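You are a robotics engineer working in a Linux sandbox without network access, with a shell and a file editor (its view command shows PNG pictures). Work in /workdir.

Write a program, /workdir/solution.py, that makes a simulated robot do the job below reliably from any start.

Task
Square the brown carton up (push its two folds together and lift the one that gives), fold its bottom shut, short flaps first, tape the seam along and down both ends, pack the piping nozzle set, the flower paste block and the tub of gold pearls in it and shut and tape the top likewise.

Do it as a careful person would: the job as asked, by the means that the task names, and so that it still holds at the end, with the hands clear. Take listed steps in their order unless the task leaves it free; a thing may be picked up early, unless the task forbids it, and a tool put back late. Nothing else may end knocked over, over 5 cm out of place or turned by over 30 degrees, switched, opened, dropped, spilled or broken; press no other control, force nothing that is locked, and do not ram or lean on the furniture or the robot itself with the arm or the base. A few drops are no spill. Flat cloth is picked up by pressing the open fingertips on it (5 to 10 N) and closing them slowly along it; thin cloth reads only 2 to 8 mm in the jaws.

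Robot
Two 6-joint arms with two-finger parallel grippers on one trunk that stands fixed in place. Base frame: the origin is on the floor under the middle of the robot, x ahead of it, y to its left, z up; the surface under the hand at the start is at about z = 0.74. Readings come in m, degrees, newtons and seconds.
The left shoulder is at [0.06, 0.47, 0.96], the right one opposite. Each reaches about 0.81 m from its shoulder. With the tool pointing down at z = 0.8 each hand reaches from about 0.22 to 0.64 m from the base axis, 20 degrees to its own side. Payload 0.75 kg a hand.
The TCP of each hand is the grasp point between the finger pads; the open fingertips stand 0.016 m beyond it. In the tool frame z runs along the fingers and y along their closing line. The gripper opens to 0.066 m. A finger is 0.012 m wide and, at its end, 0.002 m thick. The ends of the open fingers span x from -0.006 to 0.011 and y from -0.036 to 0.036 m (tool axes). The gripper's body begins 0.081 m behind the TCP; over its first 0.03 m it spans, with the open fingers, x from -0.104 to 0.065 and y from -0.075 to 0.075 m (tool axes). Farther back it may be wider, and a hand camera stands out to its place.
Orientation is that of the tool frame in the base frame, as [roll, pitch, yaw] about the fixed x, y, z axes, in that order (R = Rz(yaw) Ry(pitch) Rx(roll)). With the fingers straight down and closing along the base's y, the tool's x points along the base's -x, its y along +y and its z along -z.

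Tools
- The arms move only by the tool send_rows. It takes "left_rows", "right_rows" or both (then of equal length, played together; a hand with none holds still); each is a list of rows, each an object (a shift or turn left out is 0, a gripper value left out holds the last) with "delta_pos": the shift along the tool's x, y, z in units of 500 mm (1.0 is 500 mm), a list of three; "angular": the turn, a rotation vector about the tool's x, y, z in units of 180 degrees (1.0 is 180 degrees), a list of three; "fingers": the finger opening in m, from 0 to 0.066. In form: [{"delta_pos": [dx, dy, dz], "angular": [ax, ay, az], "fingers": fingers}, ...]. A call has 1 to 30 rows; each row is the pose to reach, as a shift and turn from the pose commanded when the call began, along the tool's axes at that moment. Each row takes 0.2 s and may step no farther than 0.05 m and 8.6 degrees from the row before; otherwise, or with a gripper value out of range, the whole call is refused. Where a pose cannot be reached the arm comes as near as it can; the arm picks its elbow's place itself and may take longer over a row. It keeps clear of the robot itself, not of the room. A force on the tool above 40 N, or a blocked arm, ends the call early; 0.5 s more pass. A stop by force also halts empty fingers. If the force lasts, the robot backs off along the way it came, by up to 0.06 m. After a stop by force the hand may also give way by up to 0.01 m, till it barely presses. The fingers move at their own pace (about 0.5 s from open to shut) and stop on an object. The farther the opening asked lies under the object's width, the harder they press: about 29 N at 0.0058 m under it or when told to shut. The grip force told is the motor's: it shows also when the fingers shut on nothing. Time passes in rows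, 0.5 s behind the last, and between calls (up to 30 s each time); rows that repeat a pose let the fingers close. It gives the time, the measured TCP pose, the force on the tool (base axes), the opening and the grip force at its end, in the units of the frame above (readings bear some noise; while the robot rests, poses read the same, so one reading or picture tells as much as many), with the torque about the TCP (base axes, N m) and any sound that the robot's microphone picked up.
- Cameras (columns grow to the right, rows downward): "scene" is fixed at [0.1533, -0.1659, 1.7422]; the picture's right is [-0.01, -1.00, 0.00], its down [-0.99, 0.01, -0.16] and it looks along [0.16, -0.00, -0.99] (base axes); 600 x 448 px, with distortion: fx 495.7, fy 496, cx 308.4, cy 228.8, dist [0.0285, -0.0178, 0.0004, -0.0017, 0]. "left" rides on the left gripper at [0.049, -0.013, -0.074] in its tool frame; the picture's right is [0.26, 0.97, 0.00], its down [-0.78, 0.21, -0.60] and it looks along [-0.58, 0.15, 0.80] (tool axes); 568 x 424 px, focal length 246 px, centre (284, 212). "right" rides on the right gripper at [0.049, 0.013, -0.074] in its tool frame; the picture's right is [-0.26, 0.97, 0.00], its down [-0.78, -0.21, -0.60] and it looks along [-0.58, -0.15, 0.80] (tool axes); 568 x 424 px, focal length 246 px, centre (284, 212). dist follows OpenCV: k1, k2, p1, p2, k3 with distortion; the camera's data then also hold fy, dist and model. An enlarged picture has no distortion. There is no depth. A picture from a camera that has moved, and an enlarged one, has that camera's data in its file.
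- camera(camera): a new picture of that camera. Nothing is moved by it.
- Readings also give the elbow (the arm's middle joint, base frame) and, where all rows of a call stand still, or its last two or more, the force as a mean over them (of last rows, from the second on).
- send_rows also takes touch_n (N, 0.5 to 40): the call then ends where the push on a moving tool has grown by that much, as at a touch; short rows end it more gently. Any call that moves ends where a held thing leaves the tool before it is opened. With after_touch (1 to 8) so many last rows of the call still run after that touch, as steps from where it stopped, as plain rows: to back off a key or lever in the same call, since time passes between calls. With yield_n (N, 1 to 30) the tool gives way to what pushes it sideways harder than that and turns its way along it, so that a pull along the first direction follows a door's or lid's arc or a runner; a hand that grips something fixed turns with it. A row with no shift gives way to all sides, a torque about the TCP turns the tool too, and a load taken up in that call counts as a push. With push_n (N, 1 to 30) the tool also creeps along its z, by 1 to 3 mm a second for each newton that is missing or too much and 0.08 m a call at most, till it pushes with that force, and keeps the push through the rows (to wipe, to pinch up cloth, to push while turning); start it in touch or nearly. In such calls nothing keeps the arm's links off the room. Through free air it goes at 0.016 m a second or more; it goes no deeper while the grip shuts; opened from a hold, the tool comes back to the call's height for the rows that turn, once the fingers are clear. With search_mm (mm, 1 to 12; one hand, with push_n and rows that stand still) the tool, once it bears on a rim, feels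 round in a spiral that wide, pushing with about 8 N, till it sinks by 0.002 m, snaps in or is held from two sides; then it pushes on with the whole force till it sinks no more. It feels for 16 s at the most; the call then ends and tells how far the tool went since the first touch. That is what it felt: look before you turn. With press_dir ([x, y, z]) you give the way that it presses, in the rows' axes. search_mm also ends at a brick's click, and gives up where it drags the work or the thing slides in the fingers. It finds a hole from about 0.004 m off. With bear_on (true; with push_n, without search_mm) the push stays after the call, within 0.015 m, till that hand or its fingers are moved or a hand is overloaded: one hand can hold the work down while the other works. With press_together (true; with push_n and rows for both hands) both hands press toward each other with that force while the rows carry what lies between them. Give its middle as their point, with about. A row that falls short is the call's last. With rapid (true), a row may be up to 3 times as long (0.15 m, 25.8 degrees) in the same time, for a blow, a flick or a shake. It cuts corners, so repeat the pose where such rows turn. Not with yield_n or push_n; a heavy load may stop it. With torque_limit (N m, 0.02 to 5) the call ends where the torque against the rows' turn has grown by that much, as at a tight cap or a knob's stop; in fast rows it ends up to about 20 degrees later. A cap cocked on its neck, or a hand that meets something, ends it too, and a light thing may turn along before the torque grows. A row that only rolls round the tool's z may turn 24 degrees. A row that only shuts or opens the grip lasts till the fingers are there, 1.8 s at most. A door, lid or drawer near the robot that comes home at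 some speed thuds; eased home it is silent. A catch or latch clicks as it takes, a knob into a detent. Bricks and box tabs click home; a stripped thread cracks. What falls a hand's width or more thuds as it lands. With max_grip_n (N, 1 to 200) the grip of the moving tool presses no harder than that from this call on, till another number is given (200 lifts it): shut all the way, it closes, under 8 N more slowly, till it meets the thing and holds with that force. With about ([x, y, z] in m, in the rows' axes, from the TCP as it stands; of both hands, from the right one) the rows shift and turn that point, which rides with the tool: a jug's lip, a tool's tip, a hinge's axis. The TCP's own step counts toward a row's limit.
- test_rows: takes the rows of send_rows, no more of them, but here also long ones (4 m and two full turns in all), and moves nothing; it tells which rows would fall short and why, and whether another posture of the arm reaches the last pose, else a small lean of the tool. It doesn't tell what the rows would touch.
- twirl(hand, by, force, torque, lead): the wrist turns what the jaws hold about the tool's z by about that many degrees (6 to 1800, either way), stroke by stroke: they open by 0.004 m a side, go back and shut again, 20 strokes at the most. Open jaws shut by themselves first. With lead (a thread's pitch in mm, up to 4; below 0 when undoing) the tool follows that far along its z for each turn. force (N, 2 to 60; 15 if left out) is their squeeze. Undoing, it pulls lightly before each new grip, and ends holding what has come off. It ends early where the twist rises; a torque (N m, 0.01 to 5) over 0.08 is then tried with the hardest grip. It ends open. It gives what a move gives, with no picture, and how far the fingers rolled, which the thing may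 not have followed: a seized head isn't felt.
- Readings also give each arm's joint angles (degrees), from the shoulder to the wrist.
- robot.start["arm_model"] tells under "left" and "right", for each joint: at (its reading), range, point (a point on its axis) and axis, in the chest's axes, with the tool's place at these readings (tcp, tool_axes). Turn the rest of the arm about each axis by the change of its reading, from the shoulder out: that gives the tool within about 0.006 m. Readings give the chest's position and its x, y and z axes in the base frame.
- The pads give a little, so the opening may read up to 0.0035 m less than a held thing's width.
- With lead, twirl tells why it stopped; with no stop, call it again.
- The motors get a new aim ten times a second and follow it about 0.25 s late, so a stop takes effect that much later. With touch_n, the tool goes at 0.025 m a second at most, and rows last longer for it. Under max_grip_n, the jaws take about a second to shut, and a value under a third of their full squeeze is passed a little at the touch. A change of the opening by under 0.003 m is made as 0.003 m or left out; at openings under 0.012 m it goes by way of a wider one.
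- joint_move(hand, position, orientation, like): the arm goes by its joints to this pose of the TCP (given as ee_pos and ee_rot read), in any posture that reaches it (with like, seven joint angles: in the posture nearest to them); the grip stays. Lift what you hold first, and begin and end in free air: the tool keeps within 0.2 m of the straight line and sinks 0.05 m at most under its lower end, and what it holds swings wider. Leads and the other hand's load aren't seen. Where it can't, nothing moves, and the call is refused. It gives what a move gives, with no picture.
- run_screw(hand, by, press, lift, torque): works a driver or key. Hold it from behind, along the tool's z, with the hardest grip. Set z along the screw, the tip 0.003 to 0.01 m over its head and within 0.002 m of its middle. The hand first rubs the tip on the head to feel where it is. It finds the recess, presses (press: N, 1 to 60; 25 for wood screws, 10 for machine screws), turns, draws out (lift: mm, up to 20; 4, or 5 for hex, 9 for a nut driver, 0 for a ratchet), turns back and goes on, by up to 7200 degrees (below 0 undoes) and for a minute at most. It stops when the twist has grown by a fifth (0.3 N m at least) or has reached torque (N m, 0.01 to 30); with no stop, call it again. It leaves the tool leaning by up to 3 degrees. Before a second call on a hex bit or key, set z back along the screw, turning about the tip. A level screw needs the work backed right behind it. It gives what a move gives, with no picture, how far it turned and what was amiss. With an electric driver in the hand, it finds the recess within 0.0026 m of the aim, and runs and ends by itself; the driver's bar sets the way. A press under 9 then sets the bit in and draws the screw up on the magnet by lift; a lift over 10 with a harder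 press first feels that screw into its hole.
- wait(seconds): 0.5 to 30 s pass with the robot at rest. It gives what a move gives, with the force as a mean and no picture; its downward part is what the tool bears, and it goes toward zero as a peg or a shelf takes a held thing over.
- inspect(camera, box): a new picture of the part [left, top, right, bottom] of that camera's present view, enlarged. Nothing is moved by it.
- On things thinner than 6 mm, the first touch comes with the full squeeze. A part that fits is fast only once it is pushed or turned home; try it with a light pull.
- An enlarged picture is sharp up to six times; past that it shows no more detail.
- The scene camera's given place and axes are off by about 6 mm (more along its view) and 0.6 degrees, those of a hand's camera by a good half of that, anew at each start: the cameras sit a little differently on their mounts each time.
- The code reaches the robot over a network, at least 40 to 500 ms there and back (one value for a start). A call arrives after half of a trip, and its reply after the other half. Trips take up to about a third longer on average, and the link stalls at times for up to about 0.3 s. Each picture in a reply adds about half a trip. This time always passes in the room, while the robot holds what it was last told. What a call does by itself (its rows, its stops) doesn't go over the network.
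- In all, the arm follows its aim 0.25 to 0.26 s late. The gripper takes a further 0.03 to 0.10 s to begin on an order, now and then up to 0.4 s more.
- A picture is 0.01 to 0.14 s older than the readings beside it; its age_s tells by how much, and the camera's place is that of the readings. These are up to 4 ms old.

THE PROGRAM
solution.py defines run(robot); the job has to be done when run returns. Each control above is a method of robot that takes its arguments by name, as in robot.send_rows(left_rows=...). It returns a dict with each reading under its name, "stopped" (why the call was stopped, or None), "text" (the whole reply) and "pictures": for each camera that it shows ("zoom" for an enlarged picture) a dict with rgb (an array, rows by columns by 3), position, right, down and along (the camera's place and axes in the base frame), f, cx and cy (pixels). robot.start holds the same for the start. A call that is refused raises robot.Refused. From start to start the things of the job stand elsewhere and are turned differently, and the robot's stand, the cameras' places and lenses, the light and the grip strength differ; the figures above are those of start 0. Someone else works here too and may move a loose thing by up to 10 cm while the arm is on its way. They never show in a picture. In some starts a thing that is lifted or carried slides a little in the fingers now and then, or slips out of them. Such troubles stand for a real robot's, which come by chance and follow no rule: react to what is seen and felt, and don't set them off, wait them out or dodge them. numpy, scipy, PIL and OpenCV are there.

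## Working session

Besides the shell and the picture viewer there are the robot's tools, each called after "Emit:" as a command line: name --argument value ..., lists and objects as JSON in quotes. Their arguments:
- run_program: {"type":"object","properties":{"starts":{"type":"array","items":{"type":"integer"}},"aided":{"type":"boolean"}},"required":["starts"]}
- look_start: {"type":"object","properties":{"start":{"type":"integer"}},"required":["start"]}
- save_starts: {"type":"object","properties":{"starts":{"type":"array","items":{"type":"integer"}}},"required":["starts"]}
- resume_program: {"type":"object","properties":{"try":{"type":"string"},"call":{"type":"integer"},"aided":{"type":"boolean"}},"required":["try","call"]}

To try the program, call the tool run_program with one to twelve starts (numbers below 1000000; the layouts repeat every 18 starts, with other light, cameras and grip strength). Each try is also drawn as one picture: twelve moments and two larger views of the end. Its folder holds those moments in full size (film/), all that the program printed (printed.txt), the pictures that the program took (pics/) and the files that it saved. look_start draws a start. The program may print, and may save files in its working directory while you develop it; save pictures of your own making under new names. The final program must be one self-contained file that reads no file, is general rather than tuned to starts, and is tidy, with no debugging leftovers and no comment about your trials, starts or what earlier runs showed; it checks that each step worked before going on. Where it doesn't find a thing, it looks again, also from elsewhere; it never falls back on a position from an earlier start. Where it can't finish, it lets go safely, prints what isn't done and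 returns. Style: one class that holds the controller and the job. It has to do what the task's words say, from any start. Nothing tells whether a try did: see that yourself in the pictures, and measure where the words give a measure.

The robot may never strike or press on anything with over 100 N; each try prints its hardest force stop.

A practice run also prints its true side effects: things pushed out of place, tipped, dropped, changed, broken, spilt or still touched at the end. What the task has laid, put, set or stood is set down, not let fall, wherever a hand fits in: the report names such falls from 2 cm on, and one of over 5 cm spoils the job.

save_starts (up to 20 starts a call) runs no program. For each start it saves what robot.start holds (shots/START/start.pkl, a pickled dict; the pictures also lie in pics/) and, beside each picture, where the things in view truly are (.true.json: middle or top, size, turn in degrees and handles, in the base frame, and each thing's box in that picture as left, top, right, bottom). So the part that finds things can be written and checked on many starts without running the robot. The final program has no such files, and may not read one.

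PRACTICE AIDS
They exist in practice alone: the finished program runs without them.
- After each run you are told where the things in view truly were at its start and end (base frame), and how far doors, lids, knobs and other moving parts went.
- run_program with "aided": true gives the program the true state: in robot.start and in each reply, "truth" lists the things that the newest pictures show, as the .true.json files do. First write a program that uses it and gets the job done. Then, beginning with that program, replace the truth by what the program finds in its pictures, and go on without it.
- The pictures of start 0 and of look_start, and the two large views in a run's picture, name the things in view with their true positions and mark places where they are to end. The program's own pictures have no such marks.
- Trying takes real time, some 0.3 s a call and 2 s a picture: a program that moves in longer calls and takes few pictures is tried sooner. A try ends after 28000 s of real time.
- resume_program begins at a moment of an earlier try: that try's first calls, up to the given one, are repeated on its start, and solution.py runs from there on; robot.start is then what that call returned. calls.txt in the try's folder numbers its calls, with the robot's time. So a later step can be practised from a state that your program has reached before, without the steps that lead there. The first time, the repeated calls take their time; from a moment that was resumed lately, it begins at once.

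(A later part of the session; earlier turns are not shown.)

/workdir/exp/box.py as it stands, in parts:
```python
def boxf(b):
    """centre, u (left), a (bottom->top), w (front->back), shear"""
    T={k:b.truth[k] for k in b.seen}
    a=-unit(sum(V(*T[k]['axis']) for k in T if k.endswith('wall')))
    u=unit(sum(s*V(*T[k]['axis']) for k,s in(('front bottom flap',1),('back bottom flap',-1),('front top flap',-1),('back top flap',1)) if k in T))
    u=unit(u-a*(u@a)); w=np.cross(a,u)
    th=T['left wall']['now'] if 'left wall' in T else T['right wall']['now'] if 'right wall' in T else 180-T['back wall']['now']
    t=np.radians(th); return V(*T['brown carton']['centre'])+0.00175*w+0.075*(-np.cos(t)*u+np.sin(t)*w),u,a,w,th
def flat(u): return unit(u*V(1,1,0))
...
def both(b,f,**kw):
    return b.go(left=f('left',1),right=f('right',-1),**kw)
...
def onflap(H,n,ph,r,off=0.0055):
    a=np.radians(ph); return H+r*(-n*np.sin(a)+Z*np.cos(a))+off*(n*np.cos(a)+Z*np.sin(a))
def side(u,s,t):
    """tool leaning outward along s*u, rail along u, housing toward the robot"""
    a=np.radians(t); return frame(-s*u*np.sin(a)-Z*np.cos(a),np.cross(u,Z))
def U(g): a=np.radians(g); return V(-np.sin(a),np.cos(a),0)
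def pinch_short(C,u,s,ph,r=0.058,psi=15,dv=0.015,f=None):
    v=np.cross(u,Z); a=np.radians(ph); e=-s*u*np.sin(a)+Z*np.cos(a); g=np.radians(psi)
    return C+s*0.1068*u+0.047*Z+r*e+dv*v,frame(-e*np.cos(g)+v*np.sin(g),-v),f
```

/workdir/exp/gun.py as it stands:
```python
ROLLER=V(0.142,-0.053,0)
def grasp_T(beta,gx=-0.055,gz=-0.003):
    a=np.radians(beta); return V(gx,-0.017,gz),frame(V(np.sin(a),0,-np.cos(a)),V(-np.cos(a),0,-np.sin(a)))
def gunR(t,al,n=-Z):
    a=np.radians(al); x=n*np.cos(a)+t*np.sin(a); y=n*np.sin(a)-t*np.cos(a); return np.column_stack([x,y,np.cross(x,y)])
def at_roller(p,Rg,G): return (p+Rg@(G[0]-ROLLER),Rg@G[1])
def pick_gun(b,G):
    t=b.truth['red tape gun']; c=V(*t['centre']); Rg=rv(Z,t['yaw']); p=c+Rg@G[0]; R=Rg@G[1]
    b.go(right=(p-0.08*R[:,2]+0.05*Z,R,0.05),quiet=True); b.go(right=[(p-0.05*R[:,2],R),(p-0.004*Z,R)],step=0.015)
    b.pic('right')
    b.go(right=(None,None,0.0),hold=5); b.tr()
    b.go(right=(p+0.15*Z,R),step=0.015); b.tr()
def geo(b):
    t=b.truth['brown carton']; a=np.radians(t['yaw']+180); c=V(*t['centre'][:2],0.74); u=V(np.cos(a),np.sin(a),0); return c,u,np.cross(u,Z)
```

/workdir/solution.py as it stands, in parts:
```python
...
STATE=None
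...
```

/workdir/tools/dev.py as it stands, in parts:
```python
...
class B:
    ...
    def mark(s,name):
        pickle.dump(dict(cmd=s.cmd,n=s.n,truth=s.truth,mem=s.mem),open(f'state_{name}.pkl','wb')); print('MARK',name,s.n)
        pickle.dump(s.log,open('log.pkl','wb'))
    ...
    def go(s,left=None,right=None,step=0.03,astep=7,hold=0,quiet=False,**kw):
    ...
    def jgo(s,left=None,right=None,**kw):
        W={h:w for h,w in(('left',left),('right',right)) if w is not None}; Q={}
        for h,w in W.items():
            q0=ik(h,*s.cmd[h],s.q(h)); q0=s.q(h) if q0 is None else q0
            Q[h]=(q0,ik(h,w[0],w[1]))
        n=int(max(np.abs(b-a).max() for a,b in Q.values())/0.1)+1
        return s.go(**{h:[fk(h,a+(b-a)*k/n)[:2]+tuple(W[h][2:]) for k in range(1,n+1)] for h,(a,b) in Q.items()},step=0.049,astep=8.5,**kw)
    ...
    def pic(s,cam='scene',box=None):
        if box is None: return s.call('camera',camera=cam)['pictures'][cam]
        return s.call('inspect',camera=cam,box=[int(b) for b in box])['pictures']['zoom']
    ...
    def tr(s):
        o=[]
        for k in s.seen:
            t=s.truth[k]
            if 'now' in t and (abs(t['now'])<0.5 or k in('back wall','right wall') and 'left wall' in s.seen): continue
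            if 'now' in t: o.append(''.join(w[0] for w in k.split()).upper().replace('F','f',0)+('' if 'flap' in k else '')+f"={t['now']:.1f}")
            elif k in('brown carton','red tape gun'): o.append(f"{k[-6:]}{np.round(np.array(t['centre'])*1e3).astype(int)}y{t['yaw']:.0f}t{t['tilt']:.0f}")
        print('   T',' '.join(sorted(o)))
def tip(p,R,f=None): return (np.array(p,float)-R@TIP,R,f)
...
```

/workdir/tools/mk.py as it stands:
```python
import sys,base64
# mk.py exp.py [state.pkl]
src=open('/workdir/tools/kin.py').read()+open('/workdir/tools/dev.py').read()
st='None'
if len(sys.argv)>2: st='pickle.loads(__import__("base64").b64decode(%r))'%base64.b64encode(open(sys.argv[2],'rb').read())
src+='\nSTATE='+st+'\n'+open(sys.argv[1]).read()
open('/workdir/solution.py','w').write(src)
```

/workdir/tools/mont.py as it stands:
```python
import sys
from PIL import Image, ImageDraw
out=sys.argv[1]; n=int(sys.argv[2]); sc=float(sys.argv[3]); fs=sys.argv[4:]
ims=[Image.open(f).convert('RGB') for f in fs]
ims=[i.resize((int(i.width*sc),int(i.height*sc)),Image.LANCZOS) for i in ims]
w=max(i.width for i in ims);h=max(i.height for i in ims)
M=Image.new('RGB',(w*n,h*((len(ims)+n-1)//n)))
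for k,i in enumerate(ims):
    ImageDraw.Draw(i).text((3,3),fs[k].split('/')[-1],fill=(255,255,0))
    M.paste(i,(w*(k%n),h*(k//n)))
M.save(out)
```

View /workdir/out/m.png

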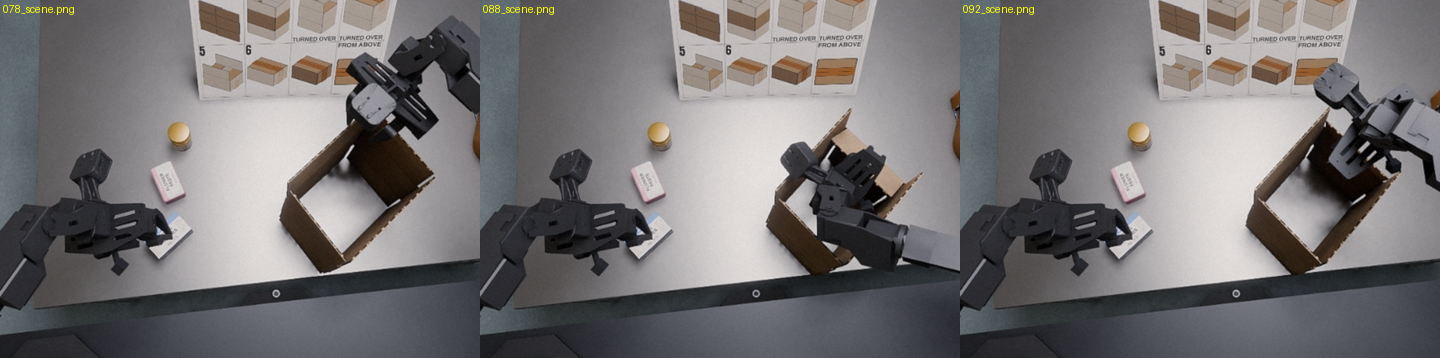

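```bash
cd /workdir
python3 - <<'EOF'
s=open('exp/box.py').read()
s=s.replace('''def side(u,s,t):''','def side(u,s,t,hv=-1):').replace("-Z*np.cos(a),np.cross(u,Z))","-Z*np.cos(a),-hv*np.cross(u,Z))")
open('exp/box.py','w').write(s)
EOF
cat exp/gun.py exp/box.py > exp/e16.py; cat >> exp/e16.py <<'EOF'
def run(robot):
    b=B(robot,STATE); b.pic(); C,u,a,w,th=boxf(b); u=flat(u); v=np.cross(u,Z)
    def S(s,ph,t,r=0.052,off=0.0055,up=0,dv=0):
        return tip(onflap(C+s*0.105*u+0.047*Z,s*u,ph,r,off)+up*Z+dv*v,side(u,s,t,1),0.0)
    b.jgo(left=S(1,0,40,off=0.06,up=0.05),right=S(-1,0,40,off=0.06,up=0.05))
    b.go(left=[S(1,0,40,off=0.03),S(1,0,40)],right=[S(-1,0,40,off=0.03),S(-1,20,40)],step=0.015,quiet=True); b.tr()
    for p,q in((20,30),(45,50),(70,70),(90,90)):
        b.go(left=S(1,p,38),right=S(-1,q,38),step=0.008,quiet=p!=90); b.tr()
        if abs(boxf(b)[4]-90)>25: b.pic(); return
    both(b,lambda h,s:S(s,70,35,up=0.05),step=0.015,quiet=True); b.tr(); b.mark('a')
    both(b,lambda h,s:[S(s,90,30,r=0.042),S(s,115,25,r=0.042)],step=0.01,quiet=True); b.tr()
    for p in(135,):
        both(b,lambda h,s:S(s,p,20,r=0.042),step=0.008); b.tr()
    both(b,lambda h,s:S(s,p,20,r=0.042,up=-0.012),step=0.008); b.tr()
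    b.pic()
    both(b,lambda h,s:S(s,90,25,up=0.07),step=0.015,quiet=True); b.tr(); b.mark('b')
EOF
python3 tools/mk.py exp/e16.py runs/021_start15/state_b.pkl
```

```text
(no output)
```

Emit:
resume_program --try "021_start15" --call 67 --aided true

```text
start 15: the program ran to its end; ended at 134 s after 8 calls; force stops 0; side effects: kit gun was pushed out of place; kit carton left bottom is still touched; kit carton right bottom is still touched; picture: runs/022_start15/film.png
truly, at the start (base frame, m): brown carton middle [0.429, 0.009, 0.742], turned -82.0 degrees; piping nozzle set middle [0.338, 0.259, 0.76], turned -52.0 degrees; brown carton inside top [0.385, 0.002, 0.818], turned -82.0 degrees; flower paste block middle [0.457, 0.253, 0.757], turned 19.0 degrees; tub of gold pearls middle [0.557, 0.218, 0.772], turned -65.0 degrees; brown carton back bottom flap middle [0.363, -0.153, 0.751], turned to 0.0 degrees (shut 90.0, open 0.0); brown carton back wall middle [0.451, -0.14, 0.751], turned to 178.0 degrees (shut 90.0, open 0.0); brown carton front bottom flap middle [0.341, -0.004, 0.742], turned to 0.0 degrees (shut 90.0, open 0.0); brown carton left bottom flap middle [0.34, 0.026, 0.748], turned to 0.0 degrees (shut 90.0, open 0.0); brown carton left wall middle [0.424, 0.038, 0.748], turned to 2.0 degrees (shut 90.0, open 0.0); brown carton back top flap middle [0.539, -0.127, 0.751], turned to 0.0 degrees (shut 90.0, open 0.0); brown carton front top flap middle [0.517, 0.022, 0.742], turned to 0.0 degrees (shut 90.0, open 0.0); brown carton left top flap middle [0.508, 0.051, 0.748], turned to 0.0 degrees (shut 90.0, open 0.0); red tape gun middle [0.421, -0.368, 0.769], turned 25.0 degrees; carton leaflet middle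 [0.738, -0.047, 0.873], turned -94.0 degrees
truly, at the end (base frame, m): brown carton middle [0.282, -0.216, 0.866], turned -22.0 degrees; piping nozzle set middle [0.338, 0.259, 0.76], turned -52.0 degrees; brown carton inside top [0.31, -0.145, 0.911], turned -22.0 degrees; flower paste block middle [0.458, 0.254, 0.757], turned 19.0 degrees; tub of gold pearls middle [0.557, 0.218, 0.772], turned -65.0 degrees; brown carton right bottom flap middle [0.418, -0.182, 0.936], turned to 53.8 degrees (shut 90.0, open 0.0); brown carton left bottom flap middle [0.247, -0.132, 0.95], turned to 14.2 degrees (shut 90.0, open 0.0); brown carton back bottom flap middle [0.405, -0.096, 0.949], turned to -32.5 degrees (shut 90.0, open 0.0); brown carton right wall middle [0.438, -0.205, 0.866], turned to 62.2 degrees (shut 90.0, open 0.0); brown carton left wall middle [0.241, -0.125, 0.866], turned to 62.2 degrees (shut 90.0, open 0.0); brown carton back wall middle [0.397, -0.115, 0.866], turned to 117.8 degrees (shut 90.0, open 0.0); brown carton front bottom flap middle [0.281, -0.219, 0.955], turned to -4.6 degrees (shut 90.0, open 0.0); brown carton left top flap middle [0.241, -0.125, 0.781], turned to 0.0 degrees (shut 90.0, open 0.0); brown carton right top flap middle [0.438, -0.206, 0.781], turned to -0.0 degrees (shut 90.0, open 0.0); brown carton back top flap middle [0.396, -0.116, 0.778], turned to 2.3 degrees (shut 90.0, open 0.0); brown carton front top flap middle [0.282, -0.216, 0.778], turned to -0.6 degrees (shut 90.0, open 0.0)
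truly, parts that move: brown carton back bottom flap turns from 90 (shut) to 0 (open) degrees: 0 at the start, -32.5 to 0 on the way, -32.5 at the end; brown carton back wall turns from 90 (shut) to 0 (open) degrees: 178 at the start, 95.4 to 178 on the way, 117.8 at the end; brown carton front bottom flap turns from 90 (shut) to 0 (open) degrees: 0 at the start, -4.6 to 0.1 on the way, -4.6 at the end; brown carton left bottom flap turns from 90 (shut) to 0 (open) degrees: 0 at the start, 0 to 15.9 on the way, 14.2 at the end; brown carton left wall turns from 90 (shut) to 0 (open) degrees: 2 at the start, 2 to 84.6 on the way, 62.2 at the end; brown carton back top flap turns from 90 (shut) to 0 (open) degrees: 0 at the start, -0.3 to 2.8 on the way, 2.3 at the end; brown carton front top flap turns from 90 (shut) to 0 (open) degrees: 0 at the start, -0.6 to 2.4 on the way, -0.6 at the end; brown carton left top flap turns from 90 (shut) to 0 (open) degrees: 0 at the start, 0 to 0 on the way, 0 at the end
69 L p[ 236   22 1025] e[-1  5 -2] a[ 1.  -0.3  0.2] F[-1  6  0] o0.0 q[ 76   3 102 -26  42 131]
69 R p[ 469 -248 1024] e[ 1 -2 -3] a[-0.1  0.4 -0.6] F[-9 -2 -2] o0.0 q[ 14  32  59  37 106 -21]
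   T BBF=-6.4 BTF=1.7 LW=84.3 RBF=20.3 carton[ 288 -161  866]y-48t90
   T BBF=-6.4 BTF=1.4 LBF=5.4 LW=84.3 RBF=30.8 carton[ 294 -173  866]y-46t90
   T BBF=-10.6 BTF=0.8 FTF=0.5 LBF=12.8 LW=77.2 RBF=46.6 carton[ 291 -195  866]y-36t90
   T BBF=-26.2 BTF=0.6 FBF=-4.4 LBF=15.9 LW=66.2 RBF=51.4 carton[ 282 -209  866]y-26t90
74 L p[289 -70 935] e[-22  -2   4] a[ 1.   0.1 -1.9] F[-13  19   8] o0.0 q[ 71  27  83 -22  36 124]
74 R p[ 418 -182  950] e[ 24 -20  19] a[ 1.5 -1.4 -4. ] F[  9 -10  24] o0.0 q[ 24  26  83  38  82 -24]
   T BBF=-32.5 BTF=2.3 FBF=-4.6 FTF=-0.6 LBF=14.2 LW=62.2 RBF=53.8 carton[ 282 -216  866]y-22t90
```

```bash
cd /workdir; R=$(ls -d runs/* | tail -1); python3 tools/mont.py out/m.png 2 0.8 $(ls $R/pics/*.png | tail -2)
```

```text
(no output)
```

View /workdir/out/m.png

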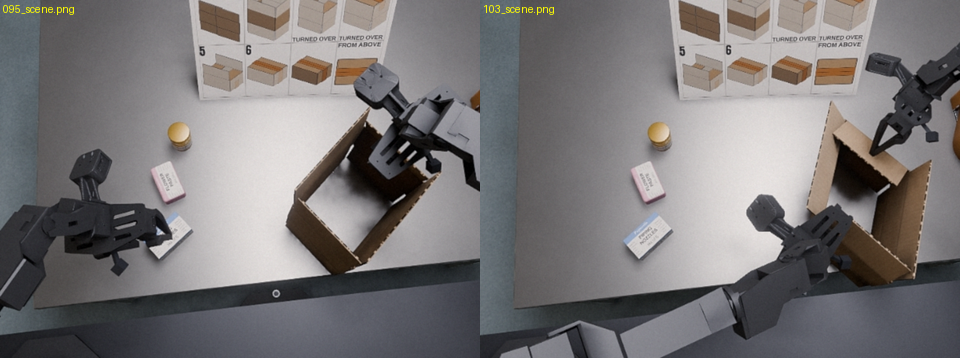

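```bash
cd /workdir; ls exp tools runs
```

```text
exp:
box.py
e1.py
e10.py
e11.py
e12.py
e13.py
e14.py
e15.py
e16.py
e2.py
e3.py
e4.py
e5.py
e6.py
e7.py
e8.py
e9.py
gun.py

runs:
002_start6
003_start6
004_start6
005_start15
006_start15
007_start15
008_start15
009_start15
010_start15
011_start15
012_start15
013_start15
014_start15
015_start15
016_start15
017_start15
018_start15
019_start15
020_start15
021_start15
022_start15

tools:
base0.py
dev.py
kin.py
last.sh
mk.py
mont.py
vis.py
```

```bash
cd /workdir; cat tools/dev.py tools/kin.py tools/mk.py exp/gun.py exp/box.py
```

```text
import numpy as np, pickle, time, json
from scipy.spatial.transform import Rotation as Rot
np.set_printoptions(precision=4,suppress=True,linewidth=200)
X,Y,Z=np.eye(3)
def V(*a): return np.array(a,float)
def unit(v): v=np.array(v,float); return v/np.linalg.norm(v)
def rpy(a): return Rot.from_euler('xyz',a,degrees=True).as_matrix()
def rv(axis,deg): return Rot.from_rotvec(np.radians(deg)*unit(axis)).as_matrix()
def frame(z,x):
    z=unit(z); x=unit(np.array(x,float)-z*np.dot(x,z)); return np.column_stack([x,np.cross(z,x),z])
DOWN=np.diag([-1.,1,-1])
TIP=V(0.0025,0,0.016)
HANDS=('left','right')
class B:
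    def __init__(s,robot,state=None):
        s.r=robot; s.last=robot.start; s.n=0; s.log=[]
        s.cmd={h:s.pose(h) for h in HANDS}; s.truth={}; s.mem={}
        if state: s.cmd=state['cmd']; s.n=state['n']; s.truth=state['truth']; s.mem=state['mem']
        s.eat(robot.start)
    def eat(s,r):
        for t in r.get('truth',[]) or []: s.truth[t['name'].replace('brown carton ','')]=t
        s.seen=[t['name'].replace('brown carton ','') for t in r.get('truth',[]) or []]
    def call(s,name,**kw):
        r=getattr(s.r,name)(**kw); s.n+=1; s.eat(r)
        if 'left_ee_pos' in r:
            s.last=r; s.log.append((s.n,name,{h:s.cmd[h] for h in HANDS},{k:v for k,v in r.items() if k not in('pictures','text')}))
        return r
    def mark(s,name):
        pickle.dump(dict(cmd=s.cmd,n=s.n,truth=s.truth,mem=s.mem),open(f'state_{name}.pkl','wb')); print('MARK',name,s.n)
        pickle.dump(s.log,open('log.pkl','wb'))
    def pose(s,h): return np.array(s.last[h+'_ee_pos']),rpy(s.last[h+'_ee_rot'])
    def rows(s,h,path):
        p0,R0=s.cmd[h]; out=[]
        for p,R,f in path:
            d={'delta_pos':(R0.T@(p-p0)/0.5).tolist(),'angular':(Rot.from_matrix(R0.T@R).as_rotvec()/np.pi).tolist()}
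            if f is not None: d['fingers']=float(f)
            out.append(d)
        return out
    def go(s,left=None,right=None,step=0.03,astep=7,hold=0,quiet=False,**kw):
        W={h:(w if isinstance(w,list) else [w]) for h,w in(('left',left),('right',right)) if w is not None}
        m=max(len(w) for w in W.values()); P={h:[] for h in W}; cur=dict(s.cmd)
        for i in range(m):
            seg={}; n=1
            for h,w in W.items():
                t=tuple(w[min(i,len(w)-1)])+(None,None); p0,R0=cur[h]
                p=p0 if t[0] is None else np.array(t[0],float); R=R0 if t[1] is None else t[1]
                d=Rot.from_matrix(R0.T@R).as_rotvec(); seg[h]=(p0,R0,p,d,t[2]); cur[h]=(p,R)
                n=int(max(n,np.ceil(np.linalg.norm(p-p0)/step-1e-6),np.ceil(np.degrees(np.linalg.norm(d))/astep-1e-6)))
            for h,(p0,R0,p,d,f) in seg.items():
                P[h]+=[(p0+(p-p0)*k/n,R0@Rot.from_rotvec(d*k/n).as_matrix(),f) for k in range(1,n+1)]
        for h in P: P[h]+=[P[h][-1]]*hold
        ok=True
        for i in range(0,len(next(iter(P.values()))),30):
            a={h+'_rows':s.rows(h,P[h][i:i+30]) for h in P}
            for h in P: s.cmd[h]=P[h][i:i+30][-1][:2]
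            r=s.call('send_rows',**a,**kw)
            extra=[l for l in r['text'].split('\n') if not l.startswith(('stops so far','stopped','clock','left_','right_','chest','left joints allow','right joints allow'))]
            if extra: print('  !!',s.n,extra)
            if r['stopped']:
                print('  STOP',r['stopped']); ok=False
                for h in P: s.cmd[h]=s.pose(h)
                break
        if not quiet:
            for h in P: s.rep(h)
        return ok
    def jm(s,h,p,R,like=None):
        kw={} if like is None else {'like':like}
        s.cmd[h]=(np.array(p,float),R)
        s.call('joint_move',hand=h,position=list(map(float,p)),orientation=Rot.from_matrix(R).as_euler('xyz',degrees=True).tolist(),**kw); s.rep(h)
    def jgo(s,left=None,right=None,**kw):
        W={h:w for h,w in(('left',left),('right',right)) if w is not None}; Q={}
        for h,w in W.items():
            q0=ik(h,*s.cmd[h],s.q(h)); q0=s.q(h) if q0 is None else q0
            Q[h]=(q0,ik(h,w[0],w[1]))
        n=int(max(np.abs(b-a).max() for a,b in Q.values())/0.1)+1
        return s.go(**{h:[fk(h,a+(b-a)*k/n)[:2]+tuple(W[h][2:]) for k in range(1,n+1)] for h,(a,b) in Q.items()},step=0.049,astep=8.5,**kw)
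    def q(s,h): return np.radians(np.delete(s.last[h+'_joint angles'],2))
    def ff(s,h,t,F):
        q=ik(h,t[0],t[1],s.q(h)); q=q+jac(h,q)[:3].T@np.array(F,float)/KP
        return fk(h,q)[:2]+tuple(t[2:])
    def rep(s,h):
        p,R=s.pose(h); pc,Rc=s.cmd[h]
        print(f"{s.n} {h[0].upper()} p{np.round(p*1e3).astype(int)} e{np.round((p-pc)*1e3).astype(int)} a{np.round(np.degrees(Rot.from_matrix(R@Rc.T).as_rotvec()),1)} F{np.round(s.last[h+'_contact_force']).astype(int)} o{s.last[h+'_opening']*1e3:.1f} q{np.round(np.delete(s.last[h+'_joint angles'],2)).astype(int)}")
    def pic(s,cam='scene',box=None):
        if box is None: return s.call('camera',camera=cam)['pictures'][cam]
        return s.call('inspect',camera=cam,box=[int(b) for b in box])['pictures']['zoom']
    def zoom(s,p,half=0.2):
        c=s.mem.setdefault('scene',None) or {k:v for k,v in (s.r.start.get('pictures',{}).get('scene') or s.pic()).items() if k!='rgb'}; s.mem['scene']=c
        d=np.array(p)-c['position']; z=d@c['along']; u=c['f']*(d@c['right'])/z+c['cx']; v=c['f']*(d@c['down'])/z+c['cy']; w=c['f']*half/z
        return s.pic('scene',[max(0,u-w*4/3),max(0,v-w),min(599,u+w*4/3),min(447,v+w)])
    def tr(s):
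        o=[]
        for k in s.seen:
            t=s.truth[k]
            if 'now' in t and (abs(t['now'])<0.5 or k in('back wall','right wall') and 'left wall' in s.seen): continue
            if 'now' in t: o.append(''.join(w[0] for w in k.split()).upper().replace('F','f',0)+('' if 'flap' in k else '')+f"={t['now']:.1f}")
            elif k in('brown carton','red tape gun'): o.append(f"{k[-6:]}{np.round(np.array(t['centre'])*1e3).astype(int)}y{t['yaw']:.0f}t{t['tilt']:.0f}")
        print('   T',' '.join(sorted(o)))
def tip(p,R,f=None): return (np.array(p,float)-R@TIP,R,f)
KP=V(70,265,227,40,37,8)
import numpy as np
from scipy.spatial.transform import Rotation as Rot
def _r(ax,a):
    c,s=np.cos(a),np.sin(a)
    return np.array([[c,-s,0],[s,c,0],[0,0,1]]) if ax=='z' else np.array([[c,0,s],[0,1,0],[-s,0,c]])
UP,OFF,FORE,HAND=0.30594,np.radians(11.31),0.3,0.1997
QLO=np.radians([-175,-104,2,-175,-105,-175]); QHI=np.radians([175,70,178,175,126,175])
def fk(h,q):
    """q: six angles (rad) as read. returns tcp, R, joint points, joint axes"""
    m=-1 if h=='left' else 1
    S=np.array([0.06,-0.47*m,0.96]); A=_r('z',m*q[0])
    E=S+A@_r('y',q[1]+OFF)[:,2]*UP; B=A@_r('y',q[1]+q[2]); W=E+B[:,2]*FORE
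    C=B@_r('z',m*q[3]); D=C@_r('y',q[4]); R=D@_r('z',m*q[5])
    return W+R[:,2]*HAND,R,np.array([S,S,E,W,W,W]),np.array([[0,0,m],A[:,1],A[:,1],m*B[:,2],C[:,1],m*D[:,2]])
def jac(h,q):
    p,R,P,A=fk(h,q); return np.vstack([np.cross(A,p-P).T,A.T])
def ik(h,p,R,near=None):
    m=-1 if h=='left' else 1
    w=np.asarray(p)-R[:,2]*HAND-np.array([0.06,-0.47*m,0.96]); r=np.hypot(w[0],w[1]); d=np.linalg.norm(w)
    if d>UP+FORE-1e-4: return None
    q0=m*np.arctan2(w[1],w[0]); a=np.arctan2(r,w[2])
    u=a-np.arccos((UP**2+d*d-FORE**2)/(2*UP*d)); f=a+np.arccos((FORE**2+d*d-UP**2)/(2*FORE*d))
    M=(_r('z',m*q0)@_r('y',f)).T@R; sols=[]
    for s in(1,-1):
        q4=s*np.arccos(np.clip(M[2,2],-1,1)); q3=np.arctan2(s*M[1,2],s*M[0,2]); q5=np.arctan2(s*M[2,1],-s*M[2,0])
        sols.append(np.array([q0,u-OFF,f-u+OFF,m*q3,q4,m*q5]))
    if near is None: return sols[0]
    for s in sols: s[[3,5]]+=2*np.pi*np.round((near-s)[[3,5]]/(2*np.pi))
    return min(sols,key=lambda s:np.abs(s-near).sum())
import sys,base64
# mk.py exp.py [state.pkl]
src=open('/workdir/tools/kin.py').read()+open('/workdir/tools/dev.py').read()
st='None'
if len(sys.argv)>2: st='pickle.loads(__import__("base64").b64decode(%r))'%base64.b64encode(open(sys.argv[2],'rb').read())
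src+='\nSTATE='+st+'\n'+open(sys.argv[1]).read()
open('/workdir/solution.py','w').write(src)
ROLLER=V(0.142,-0.053,0)
def grasp_T(beta,gx=-0.055,gz=-0.003):
    a=np.radians(beta); return V(gx,-0.017,gz),frame(V(np.sin(a),0,-np.cos(a)),V(-np.cos(a),0,-np.sin(a)))
def gunR(t,al,n=-Z):
    a=np.radians(al); x=n*np.cos(a)+t*np.sin(a); y=n*np.sin(a)-t*np.cos(a); return np.column_stack([x,y,np.cross(x,y)])
def at_roller(p,Rg,G): return (p+Rg@(G[0]-ROLLER),Rg@G[1])
def pick_gun(b,G):
    t=b.truth['red tape gun']; c=V(*t['centre']); Rg=rv(Z,t['yaw']); p=c+Rg@G[0]; R=Rg@G[1]
    b.go(right=(p-0.08*R[:,2]+0.05*Z,R,0.05),quiet=True); b.go(right=[(p-0.05*R[:,2],R),(p-0.004*Z,R)],step=0.015)
    b.pic('right')
    b.go(right=(None,None,0.0),hold=5); b.tr()
    b.go(right=(p+0.15*Z,R),step=0.015); b.tr()
def geo(b):
    t=b.truth['brown carton']; a=np.radians(t['yaw']+180); c=V(*t['centre'][:2],0.74); u=V(np.cos(a),np.sin(a),0); return c,u,np.cross(u,Z)
def boxf(b):
    """centre, u (left), a (bottom->top), w (front->back), shear"""
    T={k:b.truth[k] for k in b.seen}
    a=-unit(sum(V(*T[k]['axis']) for k in T if k.endswith('wall')))
    u=unit(sum(s*V(*T[k]['axis']) for k,s in(('front bottom flap',1),('back bottom flap',-1),('front top flap',-1),('back top flap',1)) if k in T))
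    u=unit(u-a*(u@a)); w=np.cross(a,u)
    th=T['left wall']['now'] if 'left wall' in T else T['right wall']['now'] if 'right wall' in T else 180-T['back wall']['now']
    t=np.radians(th); return V(*T['brown carton']['centre'])+0.00175*w+0.075*(-np.cos(t)*u+np.sin(t)*w),u,a,w,th
def flat(u): return unit(u*V(1,1,0))
def paddle(C,u,side,rho,gap,gam=45,f=0.066):
    v=np.cross(u,Z); d=-Z*np.cos(np.radians(rho))+v*np.sin(np.radians(rho)); g=np.radians(gam)
    R=frame(-side*u*np.cos(g)+d*np.sin(g),d); return tip(C+side*(0.1085+gap)*u,R,f)
def both(b,f,**kw):
    return b.go(left=f('left',1),right=f('right',-1),**kw)
def tumble(b,C,u,h0,h1,dest,F=9,r0=20):
    """C: contact centre now; turns near end up by 90 deg"""
    b.jgo(**{h:paddle(C+0.16*Z,u,s,0,0.08) for h,s in(('left',1),('right',-1))})
    both(b,lambda h,s:[paddle(C,u,s,r0,0.06),paddle(C,u,s,r0,0.03)],step=0.02,quiet=True)
    both(b,lambda h,s:b.ff(h,paddle(C,u,s,r0,0.0),-s*F*u),step=0.008); b.tr(); b.pic()
    def P(k):
        ang=90*k; hz=0.74+h0*np.cos(np.radians(ang))+h1*np.sin(np.radians(ang))
        p=C+(dest-C)*min(1,2*k); p[2]=hz+0.02
        return p,unit(u+(Y-u)*min(1,2*k)),r0-ang
    ks=np.linspace(0,1,10)
    both(b,lambda h,s:[b.ff(h,paddle(P(k)[0],P(k)[1],s,P(k)[2],0),-s*F*P(k)[1]) for k in ks[:5]],step=0.015,astep=4); b.tr(); b.pic()
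    both(b,lambda h,s:[b.ff(h,paddle(P(k)[0],P(k)[1],s,P(k)[2],0),-s*F*P(k)[1]) for k in ks[5:]],step=0.015,astep=4); b.tr()
    E=P(1)[0]-0.025*Z
    both(b,lambda h,s:b.ff(h,paddle(E,Y,s,r0-90,0),-s*F*Y),step=0.008); b.tr(); b.pic()
    both(b,lambda h,s:[paddle(E,Y,s,r0-90,0.03),paddle(E+0.05*Z,Y,s,-30,0.08)],step=0.015,quiet=True); b.pic(); b.tr()
def pinchR(u,rho,psi,sx):
    v=np.cross(u,Z); d=-Z*np.cos(np.radians(rho))+v*np.sin(np.radians(rho)); g=np.radians(psi)
    return frame(d*np.cos(g)+u*np.sin(g),sx*u)
def lean(d,t,cube=1):
    """tool leaning toward horizontal d by t deg; cube=1: camera side underneath/outward"""
    a=np.radians(t); return frame(-d*np.sin(a)-Z*np.cos(a),cube*d)
def onflap(H,n,ph,r,off=0.0055):
    a=np.radians(ph); return H+r*(-n*np.sin(a)+Z*np.cos(a))+off*(n*np.cos(a)+Z*np.sin(a))
def side(u,s,t,hv=-1):
    """tool leaning outward along s*u, rail along u, housing toward the robot"""
    a=np.radians(t); return frame(-s*u*np.sin(a)-Z*np.cos(a),-hv*np.cross(u,Z))
def U(g): a=np.radians(g); return V(-np.sin(a),np.cos(a),0)
def pinch_short(C,u,s,ph,r=0.058,psi=15,dv=0.015,f=None):
    v=np.cross(u,Z); a=np.radians(ph); e=-s*u*np.sin(a)+Z*np.cos(a); g=np.radians(psi)
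    return C+s*0.1068*u+0.047*Z+r*e+dv*v,frame(-e*np.cos(g)+v*np.sin(g),-v),f
```

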